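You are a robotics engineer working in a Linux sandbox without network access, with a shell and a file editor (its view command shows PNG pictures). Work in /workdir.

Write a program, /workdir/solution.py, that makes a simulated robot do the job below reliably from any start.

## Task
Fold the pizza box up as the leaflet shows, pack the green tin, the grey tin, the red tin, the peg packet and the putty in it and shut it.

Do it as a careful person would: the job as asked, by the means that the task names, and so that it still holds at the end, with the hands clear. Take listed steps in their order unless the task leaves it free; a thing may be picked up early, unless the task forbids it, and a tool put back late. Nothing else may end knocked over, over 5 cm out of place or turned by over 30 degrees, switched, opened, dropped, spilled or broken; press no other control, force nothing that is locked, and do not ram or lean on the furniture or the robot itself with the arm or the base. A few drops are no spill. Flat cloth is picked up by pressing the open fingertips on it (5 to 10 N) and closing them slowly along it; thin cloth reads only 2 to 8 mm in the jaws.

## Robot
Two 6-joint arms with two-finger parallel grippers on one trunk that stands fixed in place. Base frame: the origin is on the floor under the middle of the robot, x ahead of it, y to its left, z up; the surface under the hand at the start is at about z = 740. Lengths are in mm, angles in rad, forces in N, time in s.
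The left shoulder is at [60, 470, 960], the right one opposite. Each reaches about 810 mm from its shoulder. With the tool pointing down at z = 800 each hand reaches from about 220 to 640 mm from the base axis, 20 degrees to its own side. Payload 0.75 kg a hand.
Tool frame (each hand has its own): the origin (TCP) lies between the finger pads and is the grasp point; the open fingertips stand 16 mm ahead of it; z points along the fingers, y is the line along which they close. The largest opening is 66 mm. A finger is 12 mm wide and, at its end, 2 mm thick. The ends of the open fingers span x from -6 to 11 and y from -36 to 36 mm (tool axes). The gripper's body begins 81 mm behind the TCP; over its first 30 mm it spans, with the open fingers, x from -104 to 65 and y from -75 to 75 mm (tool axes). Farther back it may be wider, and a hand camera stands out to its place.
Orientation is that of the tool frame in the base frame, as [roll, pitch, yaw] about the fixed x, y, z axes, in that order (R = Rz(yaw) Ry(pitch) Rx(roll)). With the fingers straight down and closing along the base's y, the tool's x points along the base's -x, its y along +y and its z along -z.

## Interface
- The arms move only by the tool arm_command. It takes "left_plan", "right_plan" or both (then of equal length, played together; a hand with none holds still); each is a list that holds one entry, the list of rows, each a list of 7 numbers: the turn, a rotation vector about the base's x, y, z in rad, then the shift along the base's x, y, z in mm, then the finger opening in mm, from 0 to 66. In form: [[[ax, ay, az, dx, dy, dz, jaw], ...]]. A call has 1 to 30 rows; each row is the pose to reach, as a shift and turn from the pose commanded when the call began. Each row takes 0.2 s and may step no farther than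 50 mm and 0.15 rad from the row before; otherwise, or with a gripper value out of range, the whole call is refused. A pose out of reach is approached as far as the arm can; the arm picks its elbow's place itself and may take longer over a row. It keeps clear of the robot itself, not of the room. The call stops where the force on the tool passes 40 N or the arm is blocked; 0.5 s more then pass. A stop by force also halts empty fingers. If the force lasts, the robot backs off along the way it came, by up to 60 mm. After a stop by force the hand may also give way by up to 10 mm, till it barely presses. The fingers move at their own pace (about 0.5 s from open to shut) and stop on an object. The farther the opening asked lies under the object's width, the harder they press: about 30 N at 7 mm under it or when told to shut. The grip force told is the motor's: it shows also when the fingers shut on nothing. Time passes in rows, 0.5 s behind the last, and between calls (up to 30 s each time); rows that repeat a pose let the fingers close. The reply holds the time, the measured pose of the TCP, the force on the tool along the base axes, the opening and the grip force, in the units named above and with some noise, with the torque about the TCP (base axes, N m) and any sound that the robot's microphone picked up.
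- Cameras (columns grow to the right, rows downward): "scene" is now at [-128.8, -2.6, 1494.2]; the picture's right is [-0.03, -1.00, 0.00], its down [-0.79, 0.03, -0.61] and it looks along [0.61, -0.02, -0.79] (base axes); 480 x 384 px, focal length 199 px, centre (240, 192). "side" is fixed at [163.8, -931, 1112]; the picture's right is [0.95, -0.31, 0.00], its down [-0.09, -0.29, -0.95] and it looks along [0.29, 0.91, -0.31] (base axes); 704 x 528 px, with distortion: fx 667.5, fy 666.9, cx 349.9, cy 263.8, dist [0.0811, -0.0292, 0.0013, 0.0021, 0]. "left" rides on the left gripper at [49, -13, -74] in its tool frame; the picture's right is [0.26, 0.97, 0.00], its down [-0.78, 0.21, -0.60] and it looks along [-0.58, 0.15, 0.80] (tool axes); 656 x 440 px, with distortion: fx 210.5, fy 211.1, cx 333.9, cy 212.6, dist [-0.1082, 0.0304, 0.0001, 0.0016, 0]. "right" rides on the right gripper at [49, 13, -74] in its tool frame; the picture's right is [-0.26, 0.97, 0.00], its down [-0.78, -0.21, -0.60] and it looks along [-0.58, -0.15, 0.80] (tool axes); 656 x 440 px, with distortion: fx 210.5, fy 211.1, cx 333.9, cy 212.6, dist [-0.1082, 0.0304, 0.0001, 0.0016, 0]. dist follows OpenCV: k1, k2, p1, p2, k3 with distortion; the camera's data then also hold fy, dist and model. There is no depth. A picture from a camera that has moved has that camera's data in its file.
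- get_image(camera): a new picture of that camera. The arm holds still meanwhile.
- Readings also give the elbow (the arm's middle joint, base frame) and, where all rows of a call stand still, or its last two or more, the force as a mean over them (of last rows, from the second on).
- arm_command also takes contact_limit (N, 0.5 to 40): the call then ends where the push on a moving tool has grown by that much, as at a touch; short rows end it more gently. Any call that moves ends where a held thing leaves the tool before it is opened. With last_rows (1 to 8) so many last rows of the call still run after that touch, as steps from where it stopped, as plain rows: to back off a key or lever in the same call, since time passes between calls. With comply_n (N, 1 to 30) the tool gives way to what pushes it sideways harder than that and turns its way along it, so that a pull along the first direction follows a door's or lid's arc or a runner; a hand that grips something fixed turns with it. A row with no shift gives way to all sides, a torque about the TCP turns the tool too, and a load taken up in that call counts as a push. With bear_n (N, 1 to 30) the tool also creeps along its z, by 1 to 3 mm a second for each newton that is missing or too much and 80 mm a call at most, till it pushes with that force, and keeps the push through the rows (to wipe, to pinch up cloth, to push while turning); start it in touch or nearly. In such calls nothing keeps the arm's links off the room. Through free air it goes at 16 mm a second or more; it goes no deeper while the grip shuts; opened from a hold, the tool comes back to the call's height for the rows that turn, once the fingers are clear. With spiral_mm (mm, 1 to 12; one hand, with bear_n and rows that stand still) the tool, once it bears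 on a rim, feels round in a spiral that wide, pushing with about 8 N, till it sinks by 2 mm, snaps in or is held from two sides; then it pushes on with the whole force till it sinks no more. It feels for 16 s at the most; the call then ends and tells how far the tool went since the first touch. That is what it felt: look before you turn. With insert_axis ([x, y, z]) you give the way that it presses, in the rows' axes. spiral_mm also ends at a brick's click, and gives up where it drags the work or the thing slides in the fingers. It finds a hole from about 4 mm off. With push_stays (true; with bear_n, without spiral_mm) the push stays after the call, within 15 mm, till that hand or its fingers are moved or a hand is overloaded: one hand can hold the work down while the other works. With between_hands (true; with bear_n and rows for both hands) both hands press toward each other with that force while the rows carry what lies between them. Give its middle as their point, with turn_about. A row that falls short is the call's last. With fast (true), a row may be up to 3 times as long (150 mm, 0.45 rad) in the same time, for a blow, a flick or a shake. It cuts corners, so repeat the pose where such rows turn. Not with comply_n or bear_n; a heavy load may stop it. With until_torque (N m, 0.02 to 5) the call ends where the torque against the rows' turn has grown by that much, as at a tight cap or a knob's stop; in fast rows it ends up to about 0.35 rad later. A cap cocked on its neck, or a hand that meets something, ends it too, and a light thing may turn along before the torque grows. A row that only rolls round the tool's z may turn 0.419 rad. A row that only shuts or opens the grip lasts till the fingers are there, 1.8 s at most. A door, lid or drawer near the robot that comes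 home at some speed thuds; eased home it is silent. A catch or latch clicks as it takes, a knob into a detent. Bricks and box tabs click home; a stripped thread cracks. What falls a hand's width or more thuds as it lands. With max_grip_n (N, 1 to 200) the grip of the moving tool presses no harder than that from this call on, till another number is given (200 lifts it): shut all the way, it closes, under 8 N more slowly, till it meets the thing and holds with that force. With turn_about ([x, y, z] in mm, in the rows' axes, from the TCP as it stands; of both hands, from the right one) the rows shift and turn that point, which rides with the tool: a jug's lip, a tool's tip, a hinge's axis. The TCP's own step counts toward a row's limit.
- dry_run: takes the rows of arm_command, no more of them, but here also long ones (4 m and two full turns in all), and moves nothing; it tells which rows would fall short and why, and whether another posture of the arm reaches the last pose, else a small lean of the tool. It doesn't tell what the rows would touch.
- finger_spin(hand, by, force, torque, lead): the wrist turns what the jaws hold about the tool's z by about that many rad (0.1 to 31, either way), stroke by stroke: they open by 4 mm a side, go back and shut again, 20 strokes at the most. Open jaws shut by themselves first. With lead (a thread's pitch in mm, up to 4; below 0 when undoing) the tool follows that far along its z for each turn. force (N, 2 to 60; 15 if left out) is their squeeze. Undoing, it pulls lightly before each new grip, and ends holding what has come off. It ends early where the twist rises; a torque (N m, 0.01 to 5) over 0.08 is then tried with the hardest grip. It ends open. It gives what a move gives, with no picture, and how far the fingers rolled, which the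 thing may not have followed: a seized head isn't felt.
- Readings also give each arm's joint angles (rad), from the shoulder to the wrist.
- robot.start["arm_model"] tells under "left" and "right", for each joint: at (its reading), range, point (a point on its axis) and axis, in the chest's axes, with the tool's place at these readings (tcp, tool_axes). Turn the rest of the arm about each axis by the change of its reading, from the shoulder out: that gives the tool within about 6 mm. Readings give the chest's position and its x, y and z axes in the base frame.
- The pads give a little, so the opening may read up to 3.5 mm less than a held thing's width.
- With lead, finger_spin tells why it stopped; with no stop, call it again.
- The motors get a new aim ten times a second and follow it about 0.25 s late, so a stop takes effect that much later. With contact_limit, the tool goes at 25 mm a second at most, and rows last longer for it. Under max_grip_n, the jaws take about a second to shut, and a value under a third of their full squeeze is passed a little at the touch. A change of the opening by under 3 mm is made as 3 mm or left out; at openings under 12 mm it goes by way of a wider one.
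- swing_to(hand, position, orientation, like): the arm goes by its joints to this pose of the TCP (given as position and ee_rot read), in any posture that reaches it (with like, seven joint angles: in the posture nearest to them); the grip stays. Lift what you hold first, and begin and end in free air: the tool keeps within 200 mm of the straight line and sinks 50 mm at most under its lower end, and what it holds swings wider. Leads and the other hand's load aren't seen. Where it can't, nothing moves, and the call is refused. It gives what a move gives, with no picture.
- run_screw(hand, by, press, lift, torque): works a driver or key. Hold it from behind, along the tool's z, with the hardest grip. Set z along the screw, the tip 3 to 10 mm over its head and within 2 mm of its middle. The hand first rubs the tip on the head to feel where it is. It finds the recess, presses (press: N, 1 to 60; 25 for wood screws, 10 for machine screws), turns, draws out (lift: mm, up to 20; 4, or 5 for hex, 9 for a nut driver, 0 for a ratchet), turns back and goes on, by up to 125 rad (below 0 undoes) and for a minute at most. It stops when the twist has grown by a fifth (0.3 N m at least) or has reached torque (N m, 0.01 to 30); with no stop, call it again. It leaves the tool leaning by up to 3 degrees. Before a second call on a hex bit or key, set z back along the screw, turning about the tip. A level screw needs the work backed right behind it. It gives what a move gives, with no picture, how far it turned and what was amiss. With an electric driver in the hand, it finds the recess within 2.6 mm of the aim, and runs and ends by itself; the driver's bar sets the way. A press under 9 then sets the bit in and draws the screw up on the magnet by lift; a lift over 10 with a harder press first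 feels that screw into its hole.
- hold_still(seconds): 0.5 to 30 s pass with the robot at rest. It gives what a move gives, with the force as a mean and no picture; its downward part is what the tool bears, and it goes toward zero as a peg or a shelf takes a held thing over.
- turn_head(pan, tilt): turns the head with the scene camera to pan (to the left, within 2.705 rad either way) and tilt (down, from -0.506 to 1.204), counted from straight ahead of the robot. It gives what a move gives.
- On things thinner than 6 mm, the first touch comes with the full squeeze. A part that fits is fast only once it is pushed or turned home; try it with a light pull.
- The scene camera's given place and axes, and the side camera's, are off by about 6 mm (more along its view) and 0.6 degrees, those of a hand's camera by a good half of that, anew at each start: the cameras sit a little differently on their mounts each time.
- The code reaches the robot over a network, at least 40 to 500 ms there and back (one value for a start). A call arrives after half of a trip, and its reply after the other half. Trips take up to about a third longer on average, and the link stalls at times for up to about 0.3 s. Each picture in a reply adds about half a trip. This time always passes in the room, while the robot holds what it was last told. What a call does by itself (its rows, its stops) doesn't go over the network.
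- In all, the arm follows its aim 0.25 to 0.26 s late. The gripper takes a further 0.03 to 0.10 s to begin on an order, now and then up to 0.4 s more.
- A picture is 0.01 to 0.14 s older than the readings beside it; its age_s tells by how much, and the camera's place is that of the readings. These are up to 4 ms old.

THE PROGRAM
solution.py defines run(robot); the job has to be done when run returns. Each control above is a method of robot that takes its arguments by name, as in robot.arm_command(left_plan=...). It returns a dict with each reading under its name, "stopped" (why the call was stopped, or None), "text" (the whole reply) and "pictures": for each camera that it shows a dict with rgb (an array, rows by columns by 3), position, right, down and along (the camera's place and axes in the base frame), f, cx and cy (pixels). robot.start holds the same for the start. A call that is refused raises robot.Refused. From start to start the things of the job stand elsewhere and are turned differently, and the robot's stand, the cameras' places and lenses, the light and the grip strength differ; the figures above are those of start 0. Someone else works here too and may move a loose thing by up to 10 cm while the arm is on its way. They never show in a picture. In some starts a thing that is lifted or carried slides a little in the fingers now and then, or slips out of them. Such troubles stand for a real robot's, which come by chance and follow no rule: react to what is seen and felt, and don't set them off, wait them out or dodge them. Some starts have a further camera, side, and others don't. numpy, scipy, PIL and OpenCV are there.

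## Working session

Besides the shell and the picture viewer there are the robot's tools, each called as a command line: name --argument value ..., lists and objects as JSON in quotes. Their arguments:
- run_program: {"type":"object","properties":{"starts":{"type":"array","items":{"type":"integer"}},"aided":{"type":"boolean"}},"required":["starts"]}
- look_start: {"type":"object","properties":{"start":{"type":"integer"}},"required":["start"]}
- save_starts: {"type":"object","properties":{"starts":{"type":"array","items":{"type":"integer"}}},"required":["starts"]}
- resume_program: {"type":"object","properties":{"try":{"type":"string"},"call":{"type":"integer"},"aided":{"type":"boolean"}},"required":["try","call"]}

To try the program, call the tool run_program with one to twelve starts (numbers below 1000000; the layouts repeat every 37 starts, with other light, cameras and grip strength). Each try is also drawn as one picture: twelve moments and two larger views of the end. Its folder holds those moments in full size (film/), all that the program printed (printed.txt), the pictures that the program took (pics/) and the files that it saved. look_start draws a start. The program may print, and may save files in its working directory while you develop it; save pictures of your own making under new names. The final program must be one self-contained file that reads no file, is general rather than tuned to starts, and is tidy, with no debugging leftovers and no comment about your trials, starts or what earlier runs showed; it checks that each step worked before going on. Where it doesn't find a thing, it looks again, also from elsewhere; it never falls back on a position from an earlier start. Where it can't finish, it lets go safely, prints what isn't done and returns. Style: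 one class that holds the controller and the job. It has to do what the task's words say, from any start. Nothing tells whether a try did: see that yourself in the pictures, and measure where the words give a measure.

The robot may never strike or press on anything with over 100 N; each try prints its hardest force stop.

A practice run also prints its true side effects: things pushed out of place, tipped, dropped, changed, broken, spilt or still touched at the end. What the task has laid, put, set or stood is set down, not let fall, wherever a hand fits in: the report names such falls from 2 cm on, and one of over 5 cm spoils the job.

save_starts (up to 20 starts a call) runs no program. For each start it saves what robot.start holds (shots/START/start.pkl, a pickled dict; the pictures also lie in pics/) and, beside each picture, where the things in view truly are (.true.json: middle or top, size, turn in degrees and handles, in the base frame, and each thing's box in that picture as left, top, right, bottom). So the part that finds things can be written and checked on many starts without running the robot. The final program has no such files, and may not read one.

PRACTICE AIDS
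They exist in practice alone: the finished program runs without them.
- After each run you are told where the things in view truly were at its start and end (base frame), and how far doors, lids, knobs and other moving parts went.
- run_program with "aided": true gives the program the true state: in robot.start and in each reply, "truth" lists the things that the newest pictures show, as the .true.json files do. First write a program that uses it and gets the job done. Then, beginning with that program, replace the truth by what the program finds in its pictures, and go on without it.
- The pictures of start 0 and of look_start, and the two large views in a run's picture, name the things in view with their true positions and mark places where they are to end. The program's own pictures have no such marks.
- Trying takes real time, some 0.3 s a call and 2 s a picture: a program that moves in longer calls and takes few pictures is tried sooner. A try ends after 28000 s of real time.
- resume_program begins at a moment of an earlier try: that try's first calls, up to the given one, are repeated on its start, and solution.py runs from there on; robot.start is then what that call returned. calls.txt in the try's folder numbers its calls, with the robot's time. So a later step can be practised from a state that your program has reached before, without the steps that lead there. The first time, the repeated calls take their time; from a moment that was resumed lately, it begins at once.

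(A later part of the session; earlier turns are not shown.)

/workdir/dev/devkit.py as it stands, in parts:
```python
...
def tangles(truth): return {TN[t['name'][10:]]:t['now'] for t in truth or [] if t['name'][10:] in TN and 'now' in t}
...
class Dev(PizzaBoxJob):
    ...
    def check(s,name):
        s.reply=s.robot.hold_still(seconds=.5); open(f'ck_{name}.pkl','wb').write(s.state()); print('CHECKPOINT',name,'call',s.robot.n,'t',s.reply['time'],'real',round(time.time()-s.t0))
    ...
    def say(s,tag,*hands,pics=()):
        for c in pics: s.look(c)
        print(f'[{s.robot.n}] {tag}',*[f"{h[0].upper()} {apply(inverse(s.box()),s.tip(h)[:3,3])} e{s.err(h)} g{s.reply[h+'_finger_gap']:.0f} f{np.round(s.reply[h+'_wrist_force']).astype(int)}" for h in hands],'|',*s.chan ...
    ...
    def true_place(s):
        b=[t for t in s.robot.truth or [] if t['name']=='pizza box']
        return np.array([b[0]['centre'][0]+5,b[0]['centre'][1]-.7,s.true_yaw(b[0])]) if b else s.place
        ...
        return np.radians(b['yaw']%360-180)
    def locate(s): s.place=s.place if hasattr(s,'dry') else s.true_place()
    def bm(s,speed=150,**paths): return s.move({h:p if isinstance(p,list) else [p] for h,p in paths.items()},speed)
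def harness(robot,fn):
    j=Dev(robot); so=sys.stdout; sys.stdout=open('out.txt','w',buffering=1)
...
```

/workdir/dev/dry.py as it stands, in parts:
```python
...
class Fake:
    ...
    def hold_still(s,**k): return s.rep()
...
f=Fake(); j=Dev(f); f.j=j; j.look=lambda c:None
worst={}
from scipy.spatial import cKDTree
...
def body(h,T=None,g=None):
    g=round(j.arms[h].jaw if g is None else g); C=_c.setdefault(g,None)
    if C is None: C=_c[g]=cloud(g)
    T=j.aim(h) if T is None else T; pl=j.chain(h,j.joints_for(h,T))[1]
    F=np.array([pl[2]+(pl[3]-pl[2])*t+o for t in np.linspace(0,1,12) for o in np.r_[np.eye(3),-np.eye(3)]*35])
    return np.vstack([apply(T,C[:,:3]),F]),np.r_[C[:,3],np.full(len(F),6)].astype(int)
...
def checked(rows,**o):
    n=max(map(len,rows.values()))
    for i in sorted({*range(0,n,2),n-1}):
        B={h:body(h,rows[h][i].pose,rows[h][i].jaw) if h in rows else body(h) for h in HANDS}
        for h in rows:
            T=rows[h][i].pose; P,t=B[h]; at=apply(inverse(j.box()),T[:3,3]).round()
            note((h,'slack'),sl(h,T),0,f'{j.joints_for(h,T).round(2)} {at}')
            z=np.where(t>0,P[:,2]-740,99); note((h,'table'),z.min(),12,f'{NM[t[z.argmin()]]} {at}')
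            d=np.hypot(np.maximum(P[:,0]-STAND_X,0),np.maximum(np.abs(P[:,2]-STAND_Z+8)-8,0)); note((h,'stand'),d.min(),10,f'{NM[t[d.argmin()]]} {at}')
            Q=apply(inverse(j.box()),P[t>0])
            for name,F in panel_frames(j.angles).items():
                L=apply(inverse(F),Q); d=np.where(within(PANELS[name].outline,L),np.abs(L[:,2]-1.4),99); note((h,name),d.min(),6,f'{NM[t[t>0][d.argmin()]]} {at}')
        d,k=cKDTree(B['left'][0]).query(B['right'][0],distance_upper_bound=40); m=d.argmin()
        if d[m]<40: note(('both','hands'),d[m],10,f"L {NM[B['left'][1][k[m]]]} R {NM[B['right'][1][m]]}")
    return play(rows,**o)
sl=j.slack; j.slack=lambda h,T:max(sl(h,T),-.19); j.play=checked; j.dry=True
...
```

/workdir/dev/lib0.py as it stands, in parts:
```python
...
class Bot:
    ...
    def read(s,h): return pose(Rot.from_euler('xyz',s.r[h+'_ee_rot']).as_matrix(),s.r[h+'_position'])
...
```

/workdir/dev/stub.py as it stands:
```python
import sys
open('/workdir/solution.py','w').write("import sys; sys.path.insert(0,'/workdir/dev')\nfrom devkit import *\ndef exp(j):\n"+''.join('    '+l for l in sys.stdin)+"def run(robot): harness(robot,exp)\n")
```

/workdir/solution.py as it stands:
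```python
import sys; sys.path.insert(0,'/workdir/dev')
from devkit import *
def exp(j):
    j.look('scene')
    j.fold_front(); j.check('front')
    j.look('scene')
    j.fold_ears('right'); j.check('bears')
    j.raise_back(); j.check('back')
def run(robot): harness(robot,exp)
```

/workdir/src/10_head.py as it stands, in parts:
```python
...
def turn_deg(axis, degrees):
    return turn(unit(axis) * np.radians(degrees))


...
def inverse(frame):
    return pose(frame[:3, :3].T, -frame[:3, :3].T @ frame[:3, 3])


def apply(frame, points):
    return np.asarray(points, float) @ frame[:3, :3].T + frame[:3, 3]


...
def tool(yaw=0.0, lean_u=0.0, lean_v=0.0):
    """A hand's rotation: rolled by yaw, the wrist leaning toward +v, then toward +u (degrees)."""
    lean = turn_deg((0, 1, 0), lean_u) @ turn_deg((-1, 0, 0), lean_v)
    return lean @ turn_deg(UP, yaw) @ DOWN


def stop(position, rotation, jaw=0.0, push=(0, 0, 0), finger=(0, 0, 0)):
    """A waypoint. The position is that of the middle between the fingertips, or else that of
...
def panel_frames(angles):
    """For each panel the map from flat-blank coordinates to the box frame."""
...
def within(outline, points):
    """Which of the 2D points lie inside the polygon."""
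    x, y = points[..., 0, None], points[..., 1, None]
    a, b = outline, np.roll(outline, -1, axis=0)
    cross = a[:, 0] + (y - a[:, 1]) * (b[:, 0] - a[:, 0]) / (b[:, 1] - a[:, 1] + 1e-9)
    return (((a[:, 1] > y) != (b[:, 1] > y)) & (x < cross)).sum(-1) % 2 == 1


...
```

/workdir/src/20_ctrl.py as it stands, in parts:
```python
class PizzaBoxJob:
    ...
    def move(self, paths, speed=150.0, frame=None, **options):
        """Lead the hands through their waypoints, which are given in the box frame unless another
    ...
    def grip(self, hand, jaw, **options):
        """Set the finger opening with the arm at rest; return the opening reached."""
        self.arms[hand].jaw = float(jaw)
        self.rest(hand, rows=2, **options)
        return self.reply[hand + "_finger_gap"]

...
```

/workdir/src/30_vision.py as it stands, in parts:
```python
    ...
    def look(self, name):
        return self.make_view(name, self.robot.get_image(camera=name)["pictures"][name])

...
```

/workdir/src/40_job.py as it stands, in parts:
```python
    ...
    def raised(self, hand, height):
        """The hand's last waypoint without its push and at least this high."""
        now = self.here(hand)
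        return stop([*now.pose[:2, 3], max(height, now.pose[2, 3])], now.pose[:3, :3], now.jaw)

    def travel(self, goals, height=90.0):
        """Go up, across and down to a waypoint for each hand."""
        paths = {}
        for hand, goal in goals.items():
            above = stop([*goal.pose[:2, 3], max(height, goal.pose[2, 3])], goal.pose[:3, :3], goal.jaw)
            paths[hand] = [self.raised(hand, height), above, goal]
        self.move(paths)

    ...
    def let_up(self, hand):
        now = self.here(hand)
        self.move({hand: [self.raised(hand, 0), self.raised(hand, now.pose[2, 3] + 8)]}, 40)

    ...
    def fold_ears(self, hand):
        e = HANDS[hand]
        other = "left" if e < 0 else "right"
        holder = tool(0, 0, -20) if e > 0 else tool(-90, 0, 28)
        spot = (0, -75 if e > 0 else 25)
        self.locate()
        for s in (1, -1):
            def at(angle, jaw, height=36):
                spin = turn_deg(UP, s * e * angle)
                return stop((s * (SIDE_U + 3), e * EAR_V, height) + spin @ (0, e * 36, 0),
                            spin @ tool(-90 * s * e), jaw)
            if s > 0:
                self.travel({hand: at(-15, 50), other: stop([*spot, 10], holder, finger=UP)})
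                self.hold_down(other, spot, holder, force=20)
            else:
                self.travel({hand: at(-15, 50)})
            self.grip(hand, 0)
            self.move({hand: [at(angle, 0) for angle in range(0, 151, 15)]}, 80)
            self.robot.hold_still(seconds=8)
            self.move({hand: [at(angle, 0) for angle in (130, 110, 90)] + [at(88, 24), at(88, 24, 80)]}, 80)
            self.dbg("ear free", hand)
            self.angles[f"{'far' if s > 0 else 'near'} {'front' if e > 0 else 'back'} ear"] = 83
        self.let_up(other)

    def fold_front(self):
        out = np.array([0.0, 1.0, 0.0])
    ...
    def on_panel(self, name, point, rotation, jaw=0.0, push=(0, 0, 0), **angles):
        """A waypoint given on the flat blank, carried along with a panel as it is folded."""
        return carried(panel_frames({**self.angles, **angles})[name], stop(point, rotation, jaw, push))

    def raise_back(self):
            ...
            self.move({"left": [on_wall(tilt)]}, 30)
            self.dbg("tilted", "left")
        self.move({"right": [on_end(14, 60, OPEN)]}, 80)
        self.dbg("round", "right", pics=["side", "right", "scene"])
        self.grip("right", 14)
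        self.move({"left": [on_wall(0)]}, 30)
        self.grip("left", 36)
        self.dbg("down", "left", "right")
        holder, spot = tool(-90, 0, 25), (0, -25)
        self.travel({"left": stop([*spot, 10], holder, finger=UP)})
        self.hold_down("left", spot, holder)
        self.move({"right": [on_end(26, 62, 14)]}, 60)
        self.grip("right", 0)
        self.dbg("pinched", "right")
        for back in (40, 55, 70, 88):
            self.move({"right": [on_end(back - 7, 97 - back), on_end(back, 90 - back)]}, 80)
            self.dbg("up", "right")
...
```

```bash
cd /workdir; ./o | cut -c1-220
```

```text
== /workdir/runs/039_start2
[81] met L [  4.5 186.1   3.7] e[-0.5 -0.7  1.4] g41 f[-2  8 -1] | box=390 -14 741 y1 t0
[83] under L [  3.5 186.3   3. ] e[-1.5 -0.5  0.8] g41 f[-2  6 -2] | FS=84 inner=0.7 top=1
[84] 90 L [  5.2  82.3 111.6] e[0.2 0.1 0.9] g40 f[-6  6  1] | front=82 inner=7 top=8
[85] rest L [  5.2 189.6  70.3] e[ 0.2 -1.   0.1] g40 f[ 5 -3 -2] | front=39 inner=1.4 top=1.4
[87] pinched L [  7.3 163.7  56.1] e[ 2.3 -1.5 -0. ] g2 f[-5  1  2] | front=37 inner=3.0 top=2.6
[88] creased L [  8.1 125.   77.6] e[ 3.1 -1.8  4.5] g2 f[-4  6  4] | front=54 inner=31 top=15
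[89] up L [ 7.9 94.1 87.5] e[ 2.9  3.9 -1.2] g2 f[-6 10 -1] | front=86 inner=14 top=3.4
[90] over 15 L [ 7.  70.4 88.1] e[2.  0.8 1.1] g30 f[ 7 -6  0] | FFE=90 NFE=90 front=91 inner=17 top=5
[91] over 35 L [ 6.8 62.2 85.7] e[1.8 2.8 2.4] g31 f[ 5 -3  0] | FFE=95 NFE=96 inner=25 top=12
[92] over 60 L [ 6.8 51.4 76.9] e[1.8 1.5 2.9] g31 f[ 5 -4  3] | FFE=100 NFE=101 inner=30 top=32
[93] over 85 L [ 6.6 46.9 65.5] e[1.6 0.9 3.8] g30 f[ 4 -6  3] | FFE=99 NFE=100 top=56
[94]  | FFE=98
[95] open L [ 5.7 84.9 60.8] e[ 0.7 -4.9 -0.1] g64 f[ 7 -9  1] | FFE=92 FS=86 NFE=91 NS=86 box=389 -14 741 y1 t0 front=88 inner=26 top=68
[96] pliers L [ 1.6 83.8 13. ] e[-3.4 -2.2 -1. ] g39 f[ 0 -2  5] | FFE=90 FS=90 NFE=90 NS=90 front=89 inner=53 top=97
[97] squeezed L [ 2.6 93.4 12.5] e[-2.4  7.4 -1.5] g9 f[-5  7 14] | box=390 -14 741 y1 t0 front=90 inner=111 top=69
[98] squeezed L [ 2.6 93.5 12.3] e[-2.4  1.5 -0.7] g9 f[-8 11  6] | front=91 inner=108 top=72
  ** call 99 heard click, click
[99] squeezed L [ 2.9 94.9 11.7] e[-2.1  2.9 -1.3] g12 f[-12  16   6] | inner=100 top=80
[103] free L [ 6.3 93.3 80.8] e[1.3 0.1 0.8] g34 f[ 2 -1 -4] | front=90 inner=99
CHECKPOINT front call 104 t 268.1 real 60
[112] ear free R [ 60.1 -96.3  77.9] e[ 1.6 -1.9 -2.1] g24 f[ 0 -1 -3] | FBE=89 FS=89 box=391 -13 741 y1 t0
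  !! call 116 stopped: stopped in row 3 (right hand): the arm was blocked (hand on the other arm); the commanded pose is now the measured one
Traceback (most recent call last):
  File "/workdir/dev/devkit.py", line 59, in harness
    try: fn(j)
         ~~^^^
  File "solution.py", line 7, in exp
    j.fold_ears('right'); j.check('bears')
    ~~~~~~~~~~~^^^^^^^^^
  File "/tmp/built_4376.py", line 741, in fold_ears
    self.move({hand: [at(angle, 0) for angle in range(0, 151, 15)]}, 80)
    ~~~~~~~~~^^^^^^^^^^^^^^^^^^^^^^^^^^^^^^^^^^^^^^^^^^^^^^^^^^^^^^^^^^^
  File "/tmp/built_4376.py", line 428, in move
    return self.play(rows, **options)
           ~~~~~~~~~^^^^^^^^^^^^^^^^^
  File "/tmp/built_4376.py", line 454, in play
    raise RuntimeError(self.reply["stopped"])
RuntimeError: stopped in row 3 (right hand): the arm was blocked (hand on the other arm); the commanded pose is now the measured one
real 108
```

```bash
cd /workdir; python3 - <<'E'
s=open('dev/dry.py').read()
s=s.replace("        for h in rows:\n            T=rows[h][i].pose;","        REC.append((j.robot.n+1,B,dict(j.angles)))\n        for h in rows:\n            T=rows[h][i].pose;").replace("worst={}","worst={}; REC=[]")
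s+='''
if len(sys.argv)>1:  # holder search: hand first last umin,umax vmin,vmax
    h=sys.argv[1]; o='left' if h=='right' else 'right'; a,b=int(sys.argv[2]),int(sys.argv[3]); U,V=[[float(x) for x in q.split(',')] for q in sys.argv[4:6]]
    R=[r for r in REC if a<=r[0]<=b]; tree=cKDTree(np.vstack([r[1][o][0] for r in R])); PF=panel_frames(R[-1][2]); out=[]
    ML=float(sys.argv[6]) if len(sys.argv)>6 else 40
    def score(x):
        T=j.box()@stop((x[0],x[1],3),tool(*x[2:]),finger=UP).pose; P,t=body(h,T,0); Q=apply(inverse(j.box()),P); Q=Q[Q[:,2]>12]
        dp=min(np.where(within(PANELS[n].outline,L),np.abs(L[:,2]-1.4),99).min() for n,F in PF.items() if n!='floor' for L in [apply(inverse(F),Q)])
        return min(tree.query(P,distance_upper_bound=60)[0].min(),60),dp,sl(h,T)
    rng=np.random.default_rng(0)
    for k in range(900):
        x=np.round([rng.uniform(*U),rng.uniform(*V),rng.choice(np.arange(-180,181,30)),rng.uniform(-25,25),HANDS[h]*rng.uniform(0,ML)]); c=score(x); out.append((min(c[0],c[1]*3.5,c[2]*200)-.15*np.hypot(*x[3:]),x,np.round(c,1)))
    for r in sorted(out,key=lambda r:-r[0])[:6]: print(*r[1:])
'''
open('dev/dry.py','w').write(s)
E
echo /workdir/runs/039_start2/ck_front.pkl > dev/resume.txt
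python3 dev/stub.py <<'E'
j.look('scene')
j.fold_ears('right'); j.check('bears')
j.raise_back(); j.check('back')
E
time python3 dev/dry.py left 106 115 -20,20 -10,60
```

```text
105 both hands 5.66 L mount R mount
108 both hands 3.96 L mount R rail
111 both hands 1.77 L mount R rail
112 both hands 5.47 L mount R rail
114 both hands 1.24 L mount R mount
117 both hands 0.85 L mount R mount
118 both hands 1.77 L mount R rail
119 both hands 2.54 L mount R rail
dry ok, calls 139 robot time 72
[ 5. 51.  0.  0. 15.] [12.6  3.6  0.3]
[-5.  7. 90. -4. 38.] [14.3  7.4  0.2]
[ 10.  44. 120.  14.   4.] [12.   9.9  0.1]
[ 8. 54. 60. 16.  7.] [10.1  5.2  0.1]
[-7. 37. 60. -8. 26.] [13.7  3.3  0.2]
[-13.  25.  60.  17.  19.] [11.  23.7  0.2]
real	0m6.336s
user	0m6.303s
sys	0m0.095s
```

```bash
cd /workdir; python3 - <<'E'
s=open('src/40_job.py').read()
s=s.replace('''            if s > 0:
                self.travel({hand: at(-15, 50), other: stop([*spot, 10], holder, finger=UP)})
''','''            if s > 0 > e:
                self.travel({hand: at(-15, 50), other: stop((0, EAR_V, 14), tool(), 36)})
                self.grip(other, 0)
                self.move({other: [stop((0, EAR_V, 14), tool(), 0, (0, 0, -15))]})
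            elif s > 0:
                self.travel({hand: at(-15, 50), other: stop([*spot, 10], holder, finger=UP)})
''').replace('''        self.let_up(other)

''','''        if e < 0:
            self.move({other: [self.raised(other, 0)]})
            self.grip(other, 36)
        self.let_up(other)

''').replace("tool(0, 0, -20) if e > 0 else tool(-90, 0, 28)","tool(0, 0, -20)").replace("(0, -75 if e > 0 else 25)","(0, -75)")
open('src/40_job.py','w').write(s)
E
python3 dev/dry.py left 130 142 -20,20 -50,20
```

```text
dry ok, calls 142 robot time 72
[ -7.  14. 150. -17.  10.] [60.  26.1  0.3]
[-12.  12. -60. -13.  15.] [60.  16.9  0.3]
[ -7.  19. -60. -23.   8.] [60.  19.7  0.3]
[ -9.  16. -90. -16.  10.] [60.  36.5  0.3]
[-16. -11.  60. -14.  17.] [60.  33.5  0.3]
[ -5.   5. 150. -17.  16.] [60.  16.7  0.3]
```

resume_program --try "039_start2" --call 104 --aided true

```text
start 2: the program ran to its end; ended at 386 s after 46 calls; force stops 0; side effects: pz box is still touched; picture: runs/040_start2/film.png
truly, at the start (base frame, mm): pizza box middle [361.0, -26.0, 741.0], turned -178.0 degrees; green tin middle [562.0, 15.0, 752.0], turned 104.0 degrees; pizza box inside top [361.0, -28.0, 743.0], turned -178.0 degrees; grey tin middle [579.0, 99.0, 752.0], turned 154.0 degrees; red tin middle [635.0, 72.0, 752.0], turned 96.0 degrees; peg packet middle [601.0, -87.0, 749.0], turned 168.0 degrees; putty middle [592.0, -183.0, 750.0], turned 64.0 degrees; pizza box inner wall middle [354.0, 156.0, 741.0], turned to -0.0 degrees (shut 90.0, open 0.0); pizza box wall top middle [355.0, 127.0, 741.0], turned to -0.0 degrees (shut 90.0, open 0.0); pizza box front wall middle [356.0, 97.0, 741.0], turned to -0.0 degrees (shut 90.0, open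 0.0); pizza box right front ear middle [238.0, 92.0, 741.0], turned to -0.0 degrees (shut 90.0, open 0.0); pizza box back wall middle [366.0, -149.0, 741.0], turned to -0.0 degrees (shut 90.0, open 0.0); pizza box right back ear middle [248.0, -153.0, 741.0], turned to 0.0 degrees (shut 90.0, open 0.0); pizza box left front ear middle [474.0, 101.0, 741.0], turned to -0.0 degrees (shut 90.0, open 0.0); pizza box right side middle [243.0, -31.0, 741.0], turned to 0.0 degrees (shut 90.0, open 0.0); pizza box lid middle [371.0, -267.0, 741.0], turned to 0.0 degrees (shut 90.0, open 0.0)
truly, at the end (base frame, mm): pizza box middle [393.0, -13.0, 741.0], turned -178.0 degrees; green tin middle [562.0, 15.0, 752.0], turned 104.0 degrees; pizza box inside top [393.0, -15.0, 743.0], turned -178.0 degrees; grey tin middle [579.0, 99.0, 752.0], turned 154.0 degrees; red tin middle [635.0, 72.0, 752.0], turned 96.0 degrees; peg packet middle [601.0, -87.0, 749.0], turned 168.0 degrees; putty middle [592.0, -183.0, 750.0], turned 64.0 degrees; pizza box right back ear middle [334.0, -109.0, 768.0], turned to 89.1 degrees (shut 90.0, open 0.0); pizza box left back ear middle [458.0, -105.0, 768.0], turned to 89.0 degrees (shut 90.0, open 0.0); pizza box back wall middle [397.0, -133.0, 754.0], turned to 28.4 degrees (shut 90.0, open 0.0); pizza box right side middle [302.0, -16.0, 768.0], turned to 89.8 degrees (shut 90.0, open 0.0); pizza box left side middle [485.0, -11.0, 768.0], turned to 89.7 degrees (shut 90.0, open 0.0); pizza box inner wall middle [391.0, 76.0, 769.0], turned to 97.5 degrees (shut 90.0, open 0.0); pizza box front wall middle [391.0, 83.0, 768.0], turned to 89.5 degrees (shut 90.0, open 0.0); pizza box wall top middle [391.0, 80.0, 795.0], turned to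 81.7 degrees (shut 90.0, open 0.0); pizza box right front ear middle [329.0, 78.0, 768.0], turned to 89.6 degrees (shut 90.0, open 0.0)
truly, parts that move: pizza box inner wall turns from 90 (shut) to 0 (open) degrees: -0 at the start, -0 to 110.9 on the way, 97.5 at the end; pizza box wall top turns from 90 (shut) to 0 (open) degrees: -0 at the start, -0 to 96.6 on the way, 81.7 at the end; pizza box front wall turns from 90 (shut) to 0 (open) degrees: -0 at the start, -0 to 91.2 on the way, 89.5 at the end; pizza box right front ear turns from 90 (shut) to 0 (open) degrees: -0 at the start, -0 to 101.3 on the way, 89.6 at the end; pizza box back wall turns from 90 (shut) to 0 (open) degrees: -0 at the start, -1.1 to 80.1 on the way, 28.4 at the end; pizza box right back ear turns from 90 (shut) to 0 (open) degrees: 0 at the start, -15.1 to 150.7 on the way, 89.1 at the end; pizza box left front ear turns from 90 (shut) to 0 (open) degrees: -0 at the start, -0 to 99.7 on the way, 89.6 at the end; pizza box right side turns from 90 (shut) to 0 (open) degrees: 0 at the start, 0 to 90 on the way, 89.8 at the end
```

```bash
cd /workdir; ./o | cut -c1-220; W=1500 python3 dev/sheet.py - side,left,right,scene 1-999 3 -380,120,220
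```

```text
== /workdir/runs/040_start2
[113] ear free R [ 58.6 -96.5  81. ] e[ 0.1 -2.1  1. ] g24 f[ 0  0 -4] | FBE=89 box=392 -14 742 y2 t0 inner=100 top=81
[119] ear free R [-58.1 -94.   81.3] e[0.5 0.5 1.3] g24 f[ 0  0 -3] | NBE=89 back=-0.6 box=390 -15 742 y1 t0 inner=99 top=82
CHECKPOINT bears call 123 t 332.3 real 68
[126] tilted L [-0.  96.2 12.8] e[-0.   1.5 -1.5] g8 f[ 6 -7 -5] | box=391 -13 751 y1 t5
[127] tilted L [-0.4 96.5 12.2] e[-0.4  0.8 -2.2] g8 f[ 6 -6 -3] | box=390 -12 757 y1 t9
[128] tilted L [ 0.4 97.8 12.4] e[ 0.4  1.1 -2. ] g8 f[ 6 -6 -4] | box=392 -10 764 y1 t13
[132] round R [   1.4 -342.2   61.6] e[ 1.4  0.2 -1.1] g66 f[ 5 -1 -3] | box=392 -10 765 y1 t13 lid=-1.4
[135] down L [ 0.9 92.8 14.5] e[ 0.9 -0.4  0.5] g36 f[-5  7  1] R [   0.7 -341.9   62.6] e[ 0.7  0.6 -0.1] g14 f[ 0  0 -2] | box=393 -13 748 y2 t4 flap=0.8 inner=98 lid=4.1
[139] pinched R [   0.1 -324.5  112.4] e[ 0.1 -0.1 -0.1] g2 f[ 5 -2  0] | back=15 box=393 -13 741 y1 t0 flap=0
[140] up R [   0.4 -292.   163.4] e[ 0.4 -1.2 -0.9] g2 f[ 0 -2 -4] | back=29 flap=-2.0
[141] up R [   0.1 -245.8  207.2] e[ 0.1 -3.8 -1.8] g2 f[ 2 -2 -4] | back=43 flap=-1.5
[142] up R [   0.  -183.5  239.5] e[ 0.  -0.2 -0. ] g2 f[-8 -4  0] | back=58 flap=-2.7
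[143] up R [  -0.5 -105.6  255.3] e[-0.5 -0.2  0.6] g2 f[-7 -7 -2] | back=78 box=393 -13 741 y2 t0 flap=-2.3
[149] free R [   0.2 -282.2  238. ] e[ 0.2 -0.1 -0.9] g50 f[ 0  0 -4] | back=28 flap=0
CHECKPOINT back call 150 t 385.6 real 153
real 153
```

View /workdir/tmp/a.png

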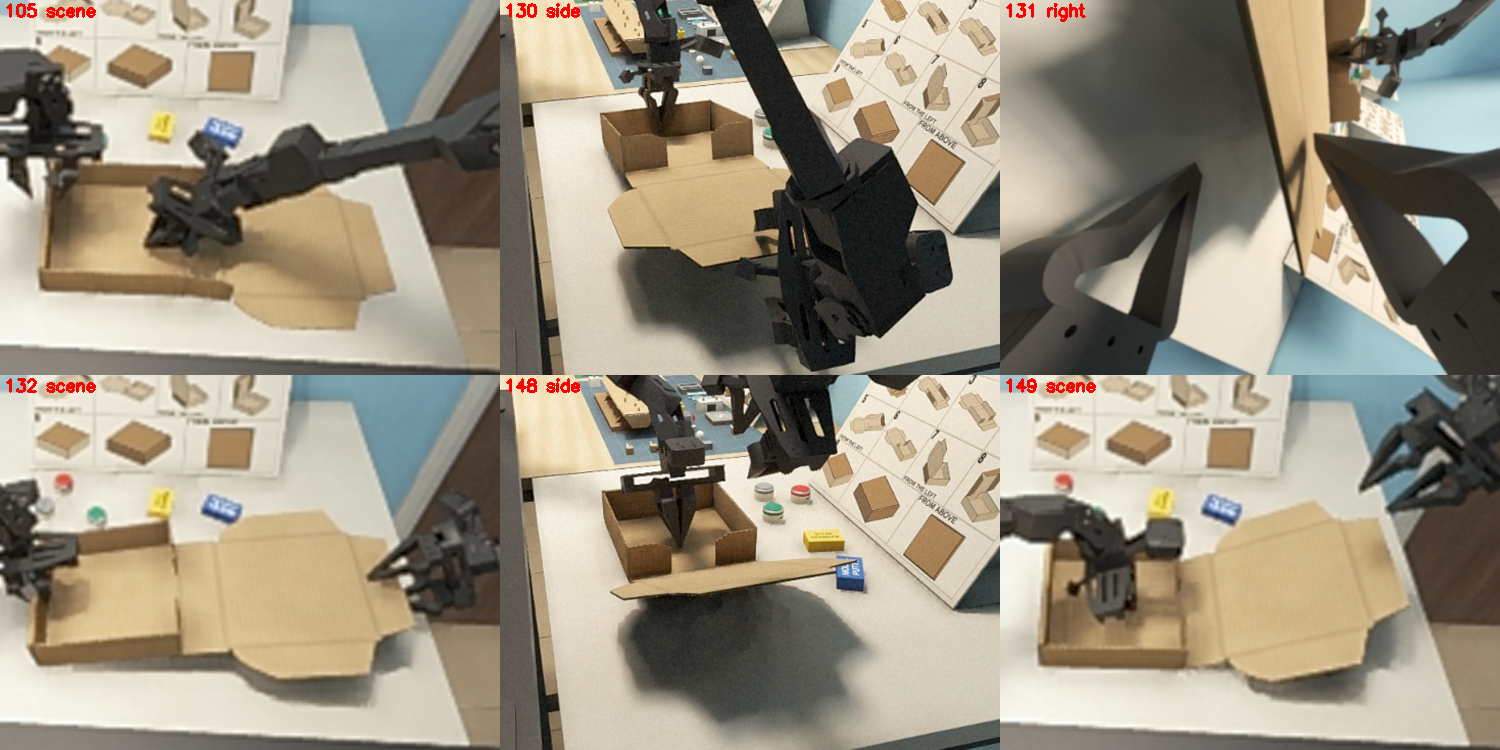

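```bash
cd /workdir; cat >> src/40_job.py <<'E'

    def fold_wing(self, s):
        name = "far wing" if s > 0 else "near wing"
        along = tool(0, 0, -90)

        def pinch(angle, jaw=0.0, v=-297, slack=0):
            return self.on_panel(name, (s * (WING_U + 31), v, CARD / 2), turn_deg((0, -s, 0), slack) @ along, jaw, **{name: angle})

        def pliers(inset, jaw, v=-297):
            return self.on_panel("lid", (s * (WING_U - inset), v, jaw / 2 - 1), along, jaw)
        self.move({"right": [pinch(0, OPEN, -400), pinch(0, OPEN)]})
        self.dbg("round", "right", pics=["right"])
        self.grip("right", 0)
        for angle in (15, 30, 60, 90, 115):
            self.move({"right": [pinch(angle - 10, slack=5), pinch(angle, slack=10 * (angle < 100))]}, 60)
            self.dbg("turned %d" % angle, "right")
        self.robot.hold_still(seconds=4)
        self.move({"right": [pinch(angle) for angle in (100, 85, 70)]}, 60)
        self.grip("right", 24)
        self.move({"right": [pinch(70, 24, -345), pinch(10, 40, -345), pliers(-45, 40, -345), pliers(-45, 40)]})
        self.dbg("beside", "right", pics=["side", "right"])
        for inset in (-20, 0, 24):
            self.move({"right": [pliers(inset, 34)]}, 40)
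            self.dbg("swept", "right")
        for jaw in (24, 18, 12):
            self.grip("right", jaw)
            self.dbg("squeezed %.0f" % self.reply["right_grasp_force"], "right")
        self.robot.hold_still(seconds=10)
        self.grip("right", 40)
        self.move({"right": [pliers(-30, 40), pliers(-30, 60, -400)]}, 80)
        self.dbg("free", "right", pics=["side", "right"])
E
echo /workdir/runs/040_start2/ck_back.pkl > dev/resume.txt
python3 dev/stub.py <<'E'
j.say('','right',pics=['right'])
j.angles.update(back=28,lid=0); j.angles.update({k:v for k,v in tangles(j.robot.truth).items() if k in('back','lid')})
j.fold_wing(1); j.check('fw')
j.angles.update({k:v for k,v in tangles(j.robot.truth).items() if k in('back','lid')})
j.fold_wing(-1); j.check('nw')
E
python3 dev/dry.py
```

```text
156 right flap 0.41 fingertop [  87. -258.  124.]
157 right flap 1.86 fingertop [  83. -258.  124.]
159 right flap 0.06 fingertop [  82. -258.  124.]
165 right flap 3.80 fingertop [  63. -266.  110.]
166 right flap 0.80 fingertop [  63. -266.  110.]
167 right flap 2.20 fingertop [  63. -266.  110.]
176 right flap 0.41 fingertop [ -87. -258.  124.]
177 right flap 1.86 fingertop [ -83. -258.  124.]
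179 right flap 0.06 fingertop [ -82. -258.  124.]
185 right flap 3.80 fingertop [ -63. -266.  110.]
186 right flap 0.80 fingertop [ -63. -266.  110.]
187 right flap 2.20 fingertop [ -63. -266.  110.]
dry ok, calls 190 robot time 56
```

```bash
cd /workdir; sed -i 's/turn_deg((0, -s, 0), slack) @ along, jaw/turn_deg((0, -s, 0), slack) @ turn_deg(UP, 12 * s) @ along, jaw/' src/40_job.py; python3 dev/dry.py
```

```text
157 right flap 5.61 fingertop [  74. -260.  121.]
165 right flap 3.80 fingertop [  63. -266.  110.]
166 right flap 0.80 fingertop [  63. -266.  110.]
167 right flap 2.20 fingertop [  63. -266.  110.]
177 right flap 5.61 fingertop [ -74. -260.  121.]
185 right flap 3.80 fingertop [ -63. -266.  110.]
186 right flap 0.80 fingertop [ -63. -266.  110.]
187 right flap 2.20 fingertop [ -63. -266.  110.]
dry ok, calls 190 robot time 57
```

resume_program --try "040_start2" --call 150 --aided true

```text
start 2: the program ran to its end; ended at 495 s after 53 calls; force stops 0; side effects: pz box is still touched; picture: runs/041_start2/film.png
truly, at the start (base frame, mm): pizza box middle [361.0, -26.0, 741.0], turned -178.0 degrees; green tin middle [562.0, 15.0, 752.0], turned 104.0 degrees; pizza box inside top [361.0, -28.0, 743.0], turned -178.0 degrees; grey tin middle [579.0, 99.0, 752.0], turned 154.0 degrees; red tin middle [635.0, 72.0, 752.0], turned 96.0 degrees; peg packet middle [601.0, -87.0, 749.0], turned 168.0 degrees; putty middle [592.0, -183.0, 750.0], turned 64.0 degrees; pizza box inner wall middle [354.0, 156.0, 741.0], turned to -0.0 degrees (shut 90.0, open 0.0); pizza box wall top middle [355.0, 127.0, 741.0], turned to -0.0 degrees (shut 90.0, open 0.0); pizza box front wall middle [356.0, 97.0, 741.0], turned to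 -0.0 degrees (shut 90.0, open 0.0); pizza box right front ear middle [238.0, 92.0, 741.0], turned to -0.0 degrees (shut 90.0, open 0.0); pizza box back wall middle [366.0, -149.0, 741.0], turned to -0.0 degrees (shut 90.0, open 0.0); pizza box right back ear middle [248.0, -153.0, 741.0], turned to 0.0 degrees (shut 90.0, open 0.0); pizza box left front ear middle [474.0, 101.0, 741.0], turned to -0.0 degrees (shut 90.0, open 0.0); pizza box right side middle [243.0, -31.0, 741.0], turned to 0.0 degrees (shut 90.0, open 0.0); pizza box lid middle [371.0, -267.0, 741.0], turned to 0.0 degrees (shut 90.0, open 0.0)
truly, at the end (base frame, mm): pizza box middle [393.0, -14.0, 741.0], turned -180.0 degrees; green tin middle [562.0, 15.0, 752.0], turned 104.0 degrees; pizza box inside top [393.0, -16.0, 743.0], turned -180.0 degrees; grey tin middle [579.0, 99.0, 752.0], turned 154.0 degrees; red tin middle [635.0, 72.0, 752.0], turned 96.0 degrees; peg packet middle [601.0, -87.0, 749.0], turned 168.0 degrees; putty middle [592.0, -183.0, 750.0], turned 64.0 degrees; pizza box right back ear middle [331.0, -108.0, 768.0], turned to 89.0 degrees (shut 90.0, open 0.0); pizza box left back ear middle [456.0, -108.0, 768.0], turned to 88.9 degrees (shut 90.0, open 0.0); pizza box back wall middle [394.0, -134.0, 754.0], turned to 28.5 degrees (shut 90.0, open 0.0); pizza box right side middle [302.0, -15.0, 768.0], turned to 89.6 degrees (shut 90.0, open 0.0); pizza box left side middle [485.0, -14.0, 768.0], turned to 89.6 degrees (shut 90.0, open 0.0); pizza box inner wall middle [393.0, 75.0, 769.0], turned to 97.4 degrees (shut 90.0, open 0.0); pizza box front wall middle [393.0, 82.0, 768.0], turned to 89.5 degrees (shut 90.0, open 0.0); pizza box wall top middle [393.0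, 79.0, 795.0], turned to 81.7 degrees (shut 90.0, open 0.0); pizza box lid flap middle [394.0, -360.0, 797.0], turned to -1.4 degrees (shut 90.0, open 0.0)
truly, parts that move: pizza box inner wall turns from 90 (shut) to 0 (open) degrees: -0 at the start, -0 to 99.7 on the way, 97.4 at the end; pizza box wall top turns from 90 (shut) to 0 (open) degrees: -0 at the start, -0 to 82.1 on the way, 81.7 at the end; pizza box front wall turns from 90 (shut) to 0 (open) degrees: -0 at the start, -0 to 90.3 on the way, 89.5 at the end; pizza box right front ear turns from 90 (shut) to 0 (open) degrees: -0 at the start, -0 to 89.6 on the way, 89.6 at the end; pizza box back wall turns from 90 (shut) to 0 (open) degrees: -0 at the start, -1.1 to 80.1 on the way, 28.5 at the end; pizza box right back ear turns from 90 (shut) to 0 (open) degrees: 0 at the start, -15.1 to 150.7 on the way, 89 at the end; pizza box left front ear turns from 90 (shut) to 0 (open) degrees: -0 at the start, -0 to 89.6 on the way, 89.6 at the end; pizza box right side turns from 90 (shut) to 0 (open) degrees: 0 at the start, 0 to 89.9 on the way, 89.6 at the end
```

```bash
cd /workdir; ./o | cut -c1-220; W=1500 python3 dev/sheet.py - side,left,right,scene 1-999 4 -380,120,220
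```

```text
== /workdir/runs/041_start2
[151]  R [   0.8 -282.2  238.7] e[ 0.8 -0.1 -0.2] g50 f[ 0  1 -4] |
[153] round R [ 115.3 -271.7   95.6] e[-2.6  1.2 -1.1] g64 f[-1 -1  2] |
[155] turned 15 R [ 114.  -267.3  103.5] e[-2.9  1.8 -0.3] g2 f[ 8  0 -2] | FW=23
[156] turned 30 R [ 111.5 -264.   109.1] e[-2.3  1.5 -1.3] g2 f[ 7  0 -3] | FW=37 back=29
[157] turned 60 R [ 101.  -259.1  118.2] e[-1.4  1.  -2.1] g2 f[ 7  2 -4] | FW=68 back=31 box=394 -13 741 y2 t0
[158] turned 90 R [  87.4 -258.1  121.3] e[ 0.5  0.1 -2.7] g2 f[ 9  0 -5] | FW=99 back=32 box=393 -13 741 y2 t0 lid=-3.6
[159] turned 115 R [  77.8 -259.9  119.9] e[ 4.  -0.4 -1.5] g2 f[12  3 -5] | FW=115 box=393 -14 741 y1 t0 lid=-3.8
[165] beside R [ 133.9 -263.1  112.7] e[2.  1.5 0.5] g41 f[1 0 3] | FW=66 box=392 -14 741 y1 t0
[166] swept R [ 109.4 -266.7  109.4] e[ 2.5 -0.8 -0.1] g34 f[ 7  1 -4] | FW=71 back=31
[167] swept R [  93.3 -268.3  110.5] e[ 6.4 -2.4  1. ] g34 f[11  2 -5] | FW=94 back=30 lid=-3.0
[168] swept R [  75.2 -274.1  112.7] e[12.3 -8.1  3.1] g34 f[13 -1 -2] | FW=95 back=31 box=389 -17 741 y-2 t0 lid=-2.9
[169] squeezed 3 R [  74.5 -274.4  113.1] e[11.6 -8.5  3.6] g25 f[10 -2 -3] | FW=96 lid=-1.9
[170] squeezed 5 R [  73.5 -274.5  112.9] e[10.6 -8.5  3.3] g20 f[ 7 -2 -1] | FW=98 back=32 box=389 -17 741 y-3 t0 lid=-1.5
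[171] squeezed 6 R [  73.1 -274.6  112.9] e[10.2 -8.6  3.4] g14 f[ 8 -3 -2] | FW=100 box=388 -17 741 y-3 t0 lid=-1.2
[176] free R [ 117.1 -352.4  168.6] e[ 0.2 -2.  -1.3] g60 f[-1  1 -4] |
CHECKPOINT fw call 177 t 440.4 real 70
[179] round R [-116.7 -268.6  107.4] e[ 1.2 -1.3  1. ] g66 f[ 0 -1  3] | lid=-0.8
[181] turned 15 R [-116.4 -265.1  112.9] e[ 0.4 -2.  -0.4] g2 f[-3 -2 -5] | NW=21 back=33 lid=-1.1
[182] turned 30 R [-114.7 -262.1  117.4] e[-0.9 -2.9 -2.2] g2 f[-8 -9  0] | NW=36 back=36 flap=-1.4 lid=-2.9
[183] turned 60 R [-109.4 -256.   123.6] e[-7.  -2.8 -5.7] g2 f[-14  -8   2] | NW=66 back=48 box=389 -16 741 y-3 t0 flap=-3.8 lid=-18
[184] turned 90 R [ -98.9 -252.6  124.7] e[-12.   -1.6  -8.1] g2 f[-13  -1  -4] | NW=96 back=58 box=391 -16 741 y-2 t0 flap=-6 lid=-30
[185] turned 115 R [ -90.  -252.6  121.2] e[-16.2  -0.   -9.2] g2 f[-14  -2  -4] | NW=111 back=63 box=393 -15 741 y-1 t0 flap=-9 lid=-38
[191] beside R [-132.  -257.8  121. ] e[-0.1  0.2 -0.4] g41 f[ 1 -1  4] | NW=64 back=29 box=394 -15 741 y0 t0
[192] swept R [-108.2 -260.5  118.5] e[-1.3 -0.9 -0.4] g35 f[-4  0  0] |
[193] swept R [ -88.4 -261.7  118.1] e[-1.5 -2.1 -0.7] g35 f[-4  1  3] | inner=97
[194] swept R [ -63.8 -260.8  116.8] e[-0.9 -1.1 -2. ] g35 f[-5  1  0] | flap=-1.5 lid=-20
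[195] squeezed 0 R [ -63.5 -260.5  116.8] e[-0.6 -0.9 -2.1] g24 f[-4  2  3] |
[196] squeezed 0 R [ -62.8 -260.8  116.5] e[ 0.1 -1.1 -2.3] g18 f[-2  0  1] |
[197] squeezed 0 R [ -63.2 -260.4  117.2] e[-0.3 -0.8 -1.7] g12 f[-5  1  1] | flap=-1.4
[202] free R [-117.7 -341.2  181.8] e[-0.8 -0.7 -2.1] g60 f[ 0  1 -5] | box=393 -14 741 y0 t0
CHECKPOINT nw call 203 t 495.1 real 136
real 136
```

View /workdir/tmp/a.png

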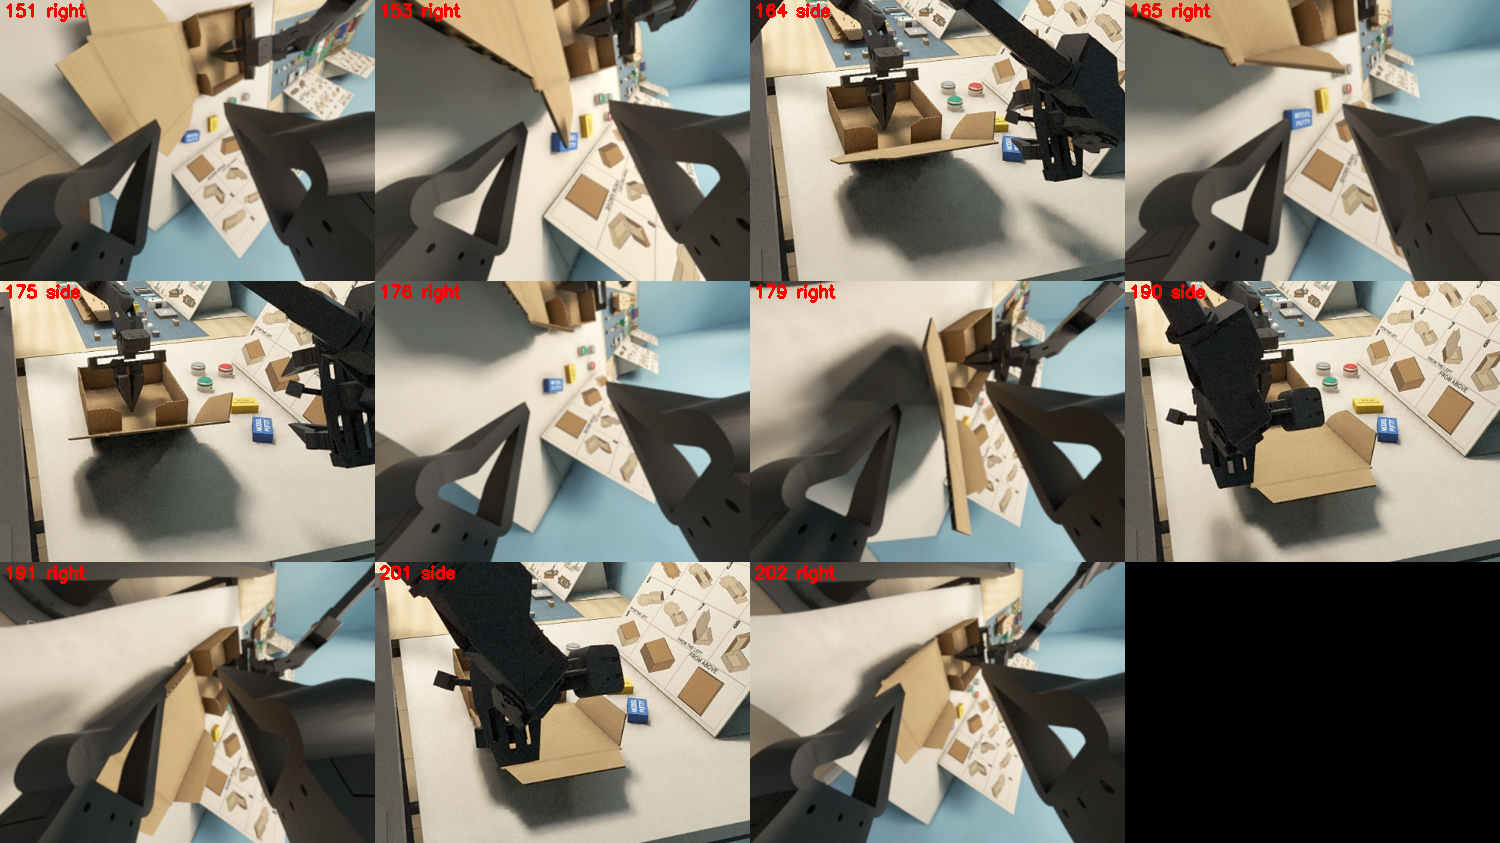

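```bash
cd /workdir; python3 - <<'E'
s=open('src/40_job.py').read()
s=s[:s.index('    def fold_wing(')]+'''    def fold_wing(self, s):
        name = "far wing" if s > 0 else "near wing"
        along, axis = tool(0, 0, -90), (0, -s, 0)
        low = self.angles["back"]

        def pinch(angle, jaw=0.0, v=-297):
            return self.on_panel(name, (s * (WING_U + 31), v, CARD / 2), turn_deg(UP, 12 * s) @ along,
                                 jaw, (0, -3 * (jaw == 0), 0), **{name: angle})

        def pliers(inset, jaw, twist, back=low, push=0, v=-297):
            return self.on_panel("lid", (s * (WING_U - inset), v, jaw / 2 - twist / 6), turn_deg(axis, -twist) @ along,
                                 jaw, (-s * push, 0, 0), back=back)
        self.move({"right": [pinch(0, OPEN, -400), pinch(0, OPEN)]})
        self.dbg("round", "right", pics=["right"])
        self.grip("right", 0)
        self.move({"right": [pinch(angle) for angle in range(0, 121, 12)]}, 70)
        self.dbg("turned", "right")
        self.robot.hold_still(seconds=4)
        self.move({"right": [pinch(angle) for angle in (100, 85, 70)]}, 60)
        self.move({"right": [self.raised("right", 0)]})
        self.grip("right", 24)
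        self.move({"right": [pinch(70, 24, -345), pliers(-38, 42, 25, v=-345), pliers(-38, 42, 25)]})
        self.dbg("beside", "right")
        self.move({"right": [pliers(-6, 38, 25, push=2)]}, 50)
        self.dbg("touch", "right")
        self.move({"right": [pliers(-6, 38, 25, back, 2) for back in np.linspace(low, 76, 6)]}, 100)
        self.dbg("up", "right")
        for inset, jaw, twist, push in ((5, 38, 18, 5), (16, 34, 10, 6), (28, 28, 5, 5), (33, 25, 5, 2)):
            self.move({"right": [pliers(inset, jaw, twist, 76, push)]}, 40)
            self.dbg("swept", "right")
        for jaw in (20, 16, 12):
            self.grip("right", jaw)
            self.dbg("squeezed %.0f" % self.reply["right_grasp_force"], "right")
        self.robot.hold_still(seconds=10)
        self.dbg("held", "right")
        self.grip("right", 40)
        self.move({"right": [pliers(0, 42, 15, back) for back in np.linspace(76, low, 6)]
                   + [pliers(-30, 42, 15), pliers(-30, 60, 0, v=-400)]}, 100)
        self.dbg("free", "right")
        self.dbg("", pics=["side", "right"])

    def fold_flap(self):
        def pinch(back, flap, jaw=0.0, depth=27):
            return self.on_panel("flap", (0, depth - FLAP_END_V, CARD / 2), tool(0, 0, -90), jaw, back=back, flap=flap)
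        low = self.angles["back"]
        self.move({"right": [pinch(low, 0, OPEN, -30), pinch(low, 0, OPEN)]})
        self.dbg("round", "right", pics=["right"])
        self.grip("right", 0)
        for flap in (20, 40, 60, 80, 100):
            self.move({"right": [pinch(low - flap / 8, flap - 10), pinch(low - flap / 8, flap)]}, 70)
            self.dbg("turned", "right")
        self.robot.hold_still(seconds=6)
        self.move({"right": [pinch(low - (flap - 60) / 4, flap) for flap in (90, 75, 60)]}, 70)
        self.grip("right", 40)
        self.move({"right": [pinch(low, 60, 40, -40)]})
        self.dbg("free", "right")
        self.dbg("", pics=["side", "right"])
'''
s=s.replace("holder, spot = tool(-90, 0, 25), (0, -25)","holder, spot = tool(-90, 0, 25), (0, -35)")
open('src/40_job.py','w').write(s)
s=open('dev/devkit.py').read()
s=s.replace("    def locate(s): s.place=s.place if hasattr(s,'dry') else s.true_place()","""    def locate(s):
        if hasattr(s,'dry'): return
        s.place=s.true_place(); s.angles.update(tangles(s.robot.truth))""")
open('dev/devkit.py','w').write(s)
E
python3 dev/stub.py <<'E'
j.say('','right',pics=['right'])
j.angles.update(back=28,lid=0); j.locate()
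j.fold_wing(1); j.check('fw'); j.locate()
j.fold_wing(-1); j.check('nw'); j.locate()
j.fold_flap(); j.check('flap')
E
python3 dev/dry.py
```

```text
153 right flap 2.83 fingertop [  71. -261.  119.]
155 right flap 5.96 fingertop [  75. -260.  120.]
159 right flap 1.17 fingertop [ 101. -267.  108.]
160 right flap 1.58 fingertop [  93. -267.  107.]
170 right flap 0.31 fingertop [  87. -255.  124.]
173 right flap 2.83 fingertop [ -71. -261.  119.]
175 right flap 5.96 fingertop [ -75. -260.  120.]
179 right flap 1.17 fingertop [-101. -267.  108.]
180 right flap 1.58 fingertop [ -93. -267.  107.]
190 right flap 0.31 fingertop [ -87. -255.  124.]
dry ok, calls 201 robot time 80
```

resume_program --try "040_start2" --call 150 --aided true

```text
start 2: the program ran to its end; ended at 422 s after 16 calls; force stops 0; side effects: pz box is still touched; pz box lid is still touched; pz box left dust is still touched; picture: runs/042_start2/film.png
truly, at the start (base frame, mm): pizza box middle [361.0, -26.0, 741.0], turned -178.0 degrees; green tin middle [562.0, 15.0, 752.0], turned 104.0 degrees; pizza box inside top [361.0, -28.0, 743.0], turned -178.0 degrees; grey tin middle [579.0, 99.0, 752.0], turned 154.0 degrees; red tin middle [635.0, 72.0, 752.0], turned 96.0 degrees; peg packet middle [601.0, -87.0, 749.0], turned 168.0 degrees; putty middle [592.0, -183.0, 750.0], turned 64.0 degrees; pizza box inner wall middle [354.0, 156.0, 741.0], turned to -0.0 degrees (shut 90.0, open 0.0); pizza box wall top middle [355.0, 127.0, 741.0], turned to -0.0 degrees (shut 90.0, open 0.0); pizza box front wall middle [356.0, 97.0, 741.0], turned to -0.0 degrees (shut 90.0, open 0.0); pizza box right front ear middle [238.0, 92.0, 741.0], turned to -0.0 degrees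 (shut 90.0, open 0.0); pizza box back wall middle [366.0, -149.0, 741.0], turned to -0.0 degrees (shut 90.0, open 0.0); pizza box right back ear middle [248.0, -153.0, 741.0], turned to 0.0 degrees (shut 90.0, open 0.0); pizza box left front ear middle [474.0, 101.0, 741.0], turned to -0.0 degrees (shut 90.0, open 0.0); pizza box right side middle [243.0, -31.0, 741.0], turned to 0.0 degrees (shut 90.0, open 0.0); pizza box lid middle [371.0, -267.0, 741.0], turned to 0.0 degrees (shut 90.0, open 0.0)
truly, at the end (base frame, mm): pizza box middle [391.0, -15.0, 741.0], turned 179.0 degrees; green tin middle [562.0, 15.0, 752.0], turned 104.0 degrees; pizza box inside top [391.0, -17.0, 743.0], turned 179.0 degrees; grey tin middle [579.0, 99.0, 752.0], turned 154.0 degrees; red tin middle [635.0, 72.0, 752.0], turned 96.0 degrees; peg packet middle [601.0, -87.0, 749.0], turned 168.0 degrees; putty middle [592.0, -183.0, 750.0], turned 64.0 degrees; pizza box left lid wing middle [461.0, -138.0, 887.0], turned to 138.5 degrees (shut 90.0, open 0.0); pizza box back wall middle [390.0, -120.0, 767.0], turned to 71.3 degrees (shut 90.0, open 0.0); pizza box lid flap middle [390.0, -176.0, 991.0], turned to 0.3 degrees (shut 90.0, open 0.0); pizza box right back ear middle [328.0, -108.0, 768.0], turned to 89.1 degrees (shut 90.0, open 0.0); pizza box left back ear middle [453.0, -110.0, 768.0], turned to 89.0 degrees (shut 90.0, open 0.0); pizza box right side middle [299.0, -14.0, 768.0], turned to 89.7 degrees (shut 90.0, open 0.0); pizza box left side middle [483.0, -16.0, 768.0], turned to 89.7 degrees (shut 90.0, open 0.0); pizza box lid middle [390.0, -150.0, 881.0], turned to 5.4 degrees (shut 90.0, open 0.0); pizza box inner wall middle [392.0, 74.0, 769.0],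 turned to 97.5 degrees (shut 90.0, open 0.0)
truly, parts that move: pizza box inner wall turns from 90 (shut) to 0 (open) degrees: -0 at the start, -0 to 97.5 on the way, 97.5 at the end; pizza box wall top turns from 90 (shut) to 0 (open) degrees: -0 at the start, -0 to 81.7 on the way, 81.7 at the end; pizza box front wall turns from 90 (shut) to 0 (open) degrees: -0 at the start, -0 to 89.5 on the way, 89.5 at the end; pizza box right front ear turns from 90 (shut) to 0 (open) degrees: -0 at the start, -0 to 89.6 on the way, 89.6 at the end; pizza box back wall turns from 90 (shut) to 0 (open) degrees: -0 at the start, -0 to 73.7 on the way, 71.3 at the end; pizza box right back ear turns from 90 (shut) to 0 (open) degrees: 0 at the start, 0 to 89.1 on the way, 89.1 at the end; pizza box left front ear turns from 90 (shut) to 0 (open) degrees: -0 at the start, -0 to -0 on the way, -0 at the end; pizza box right side turns from 90 (shut) to 0 (open) degrees: 0 at the start, 0 to 89.8 on the way, 89.7 at the end
```

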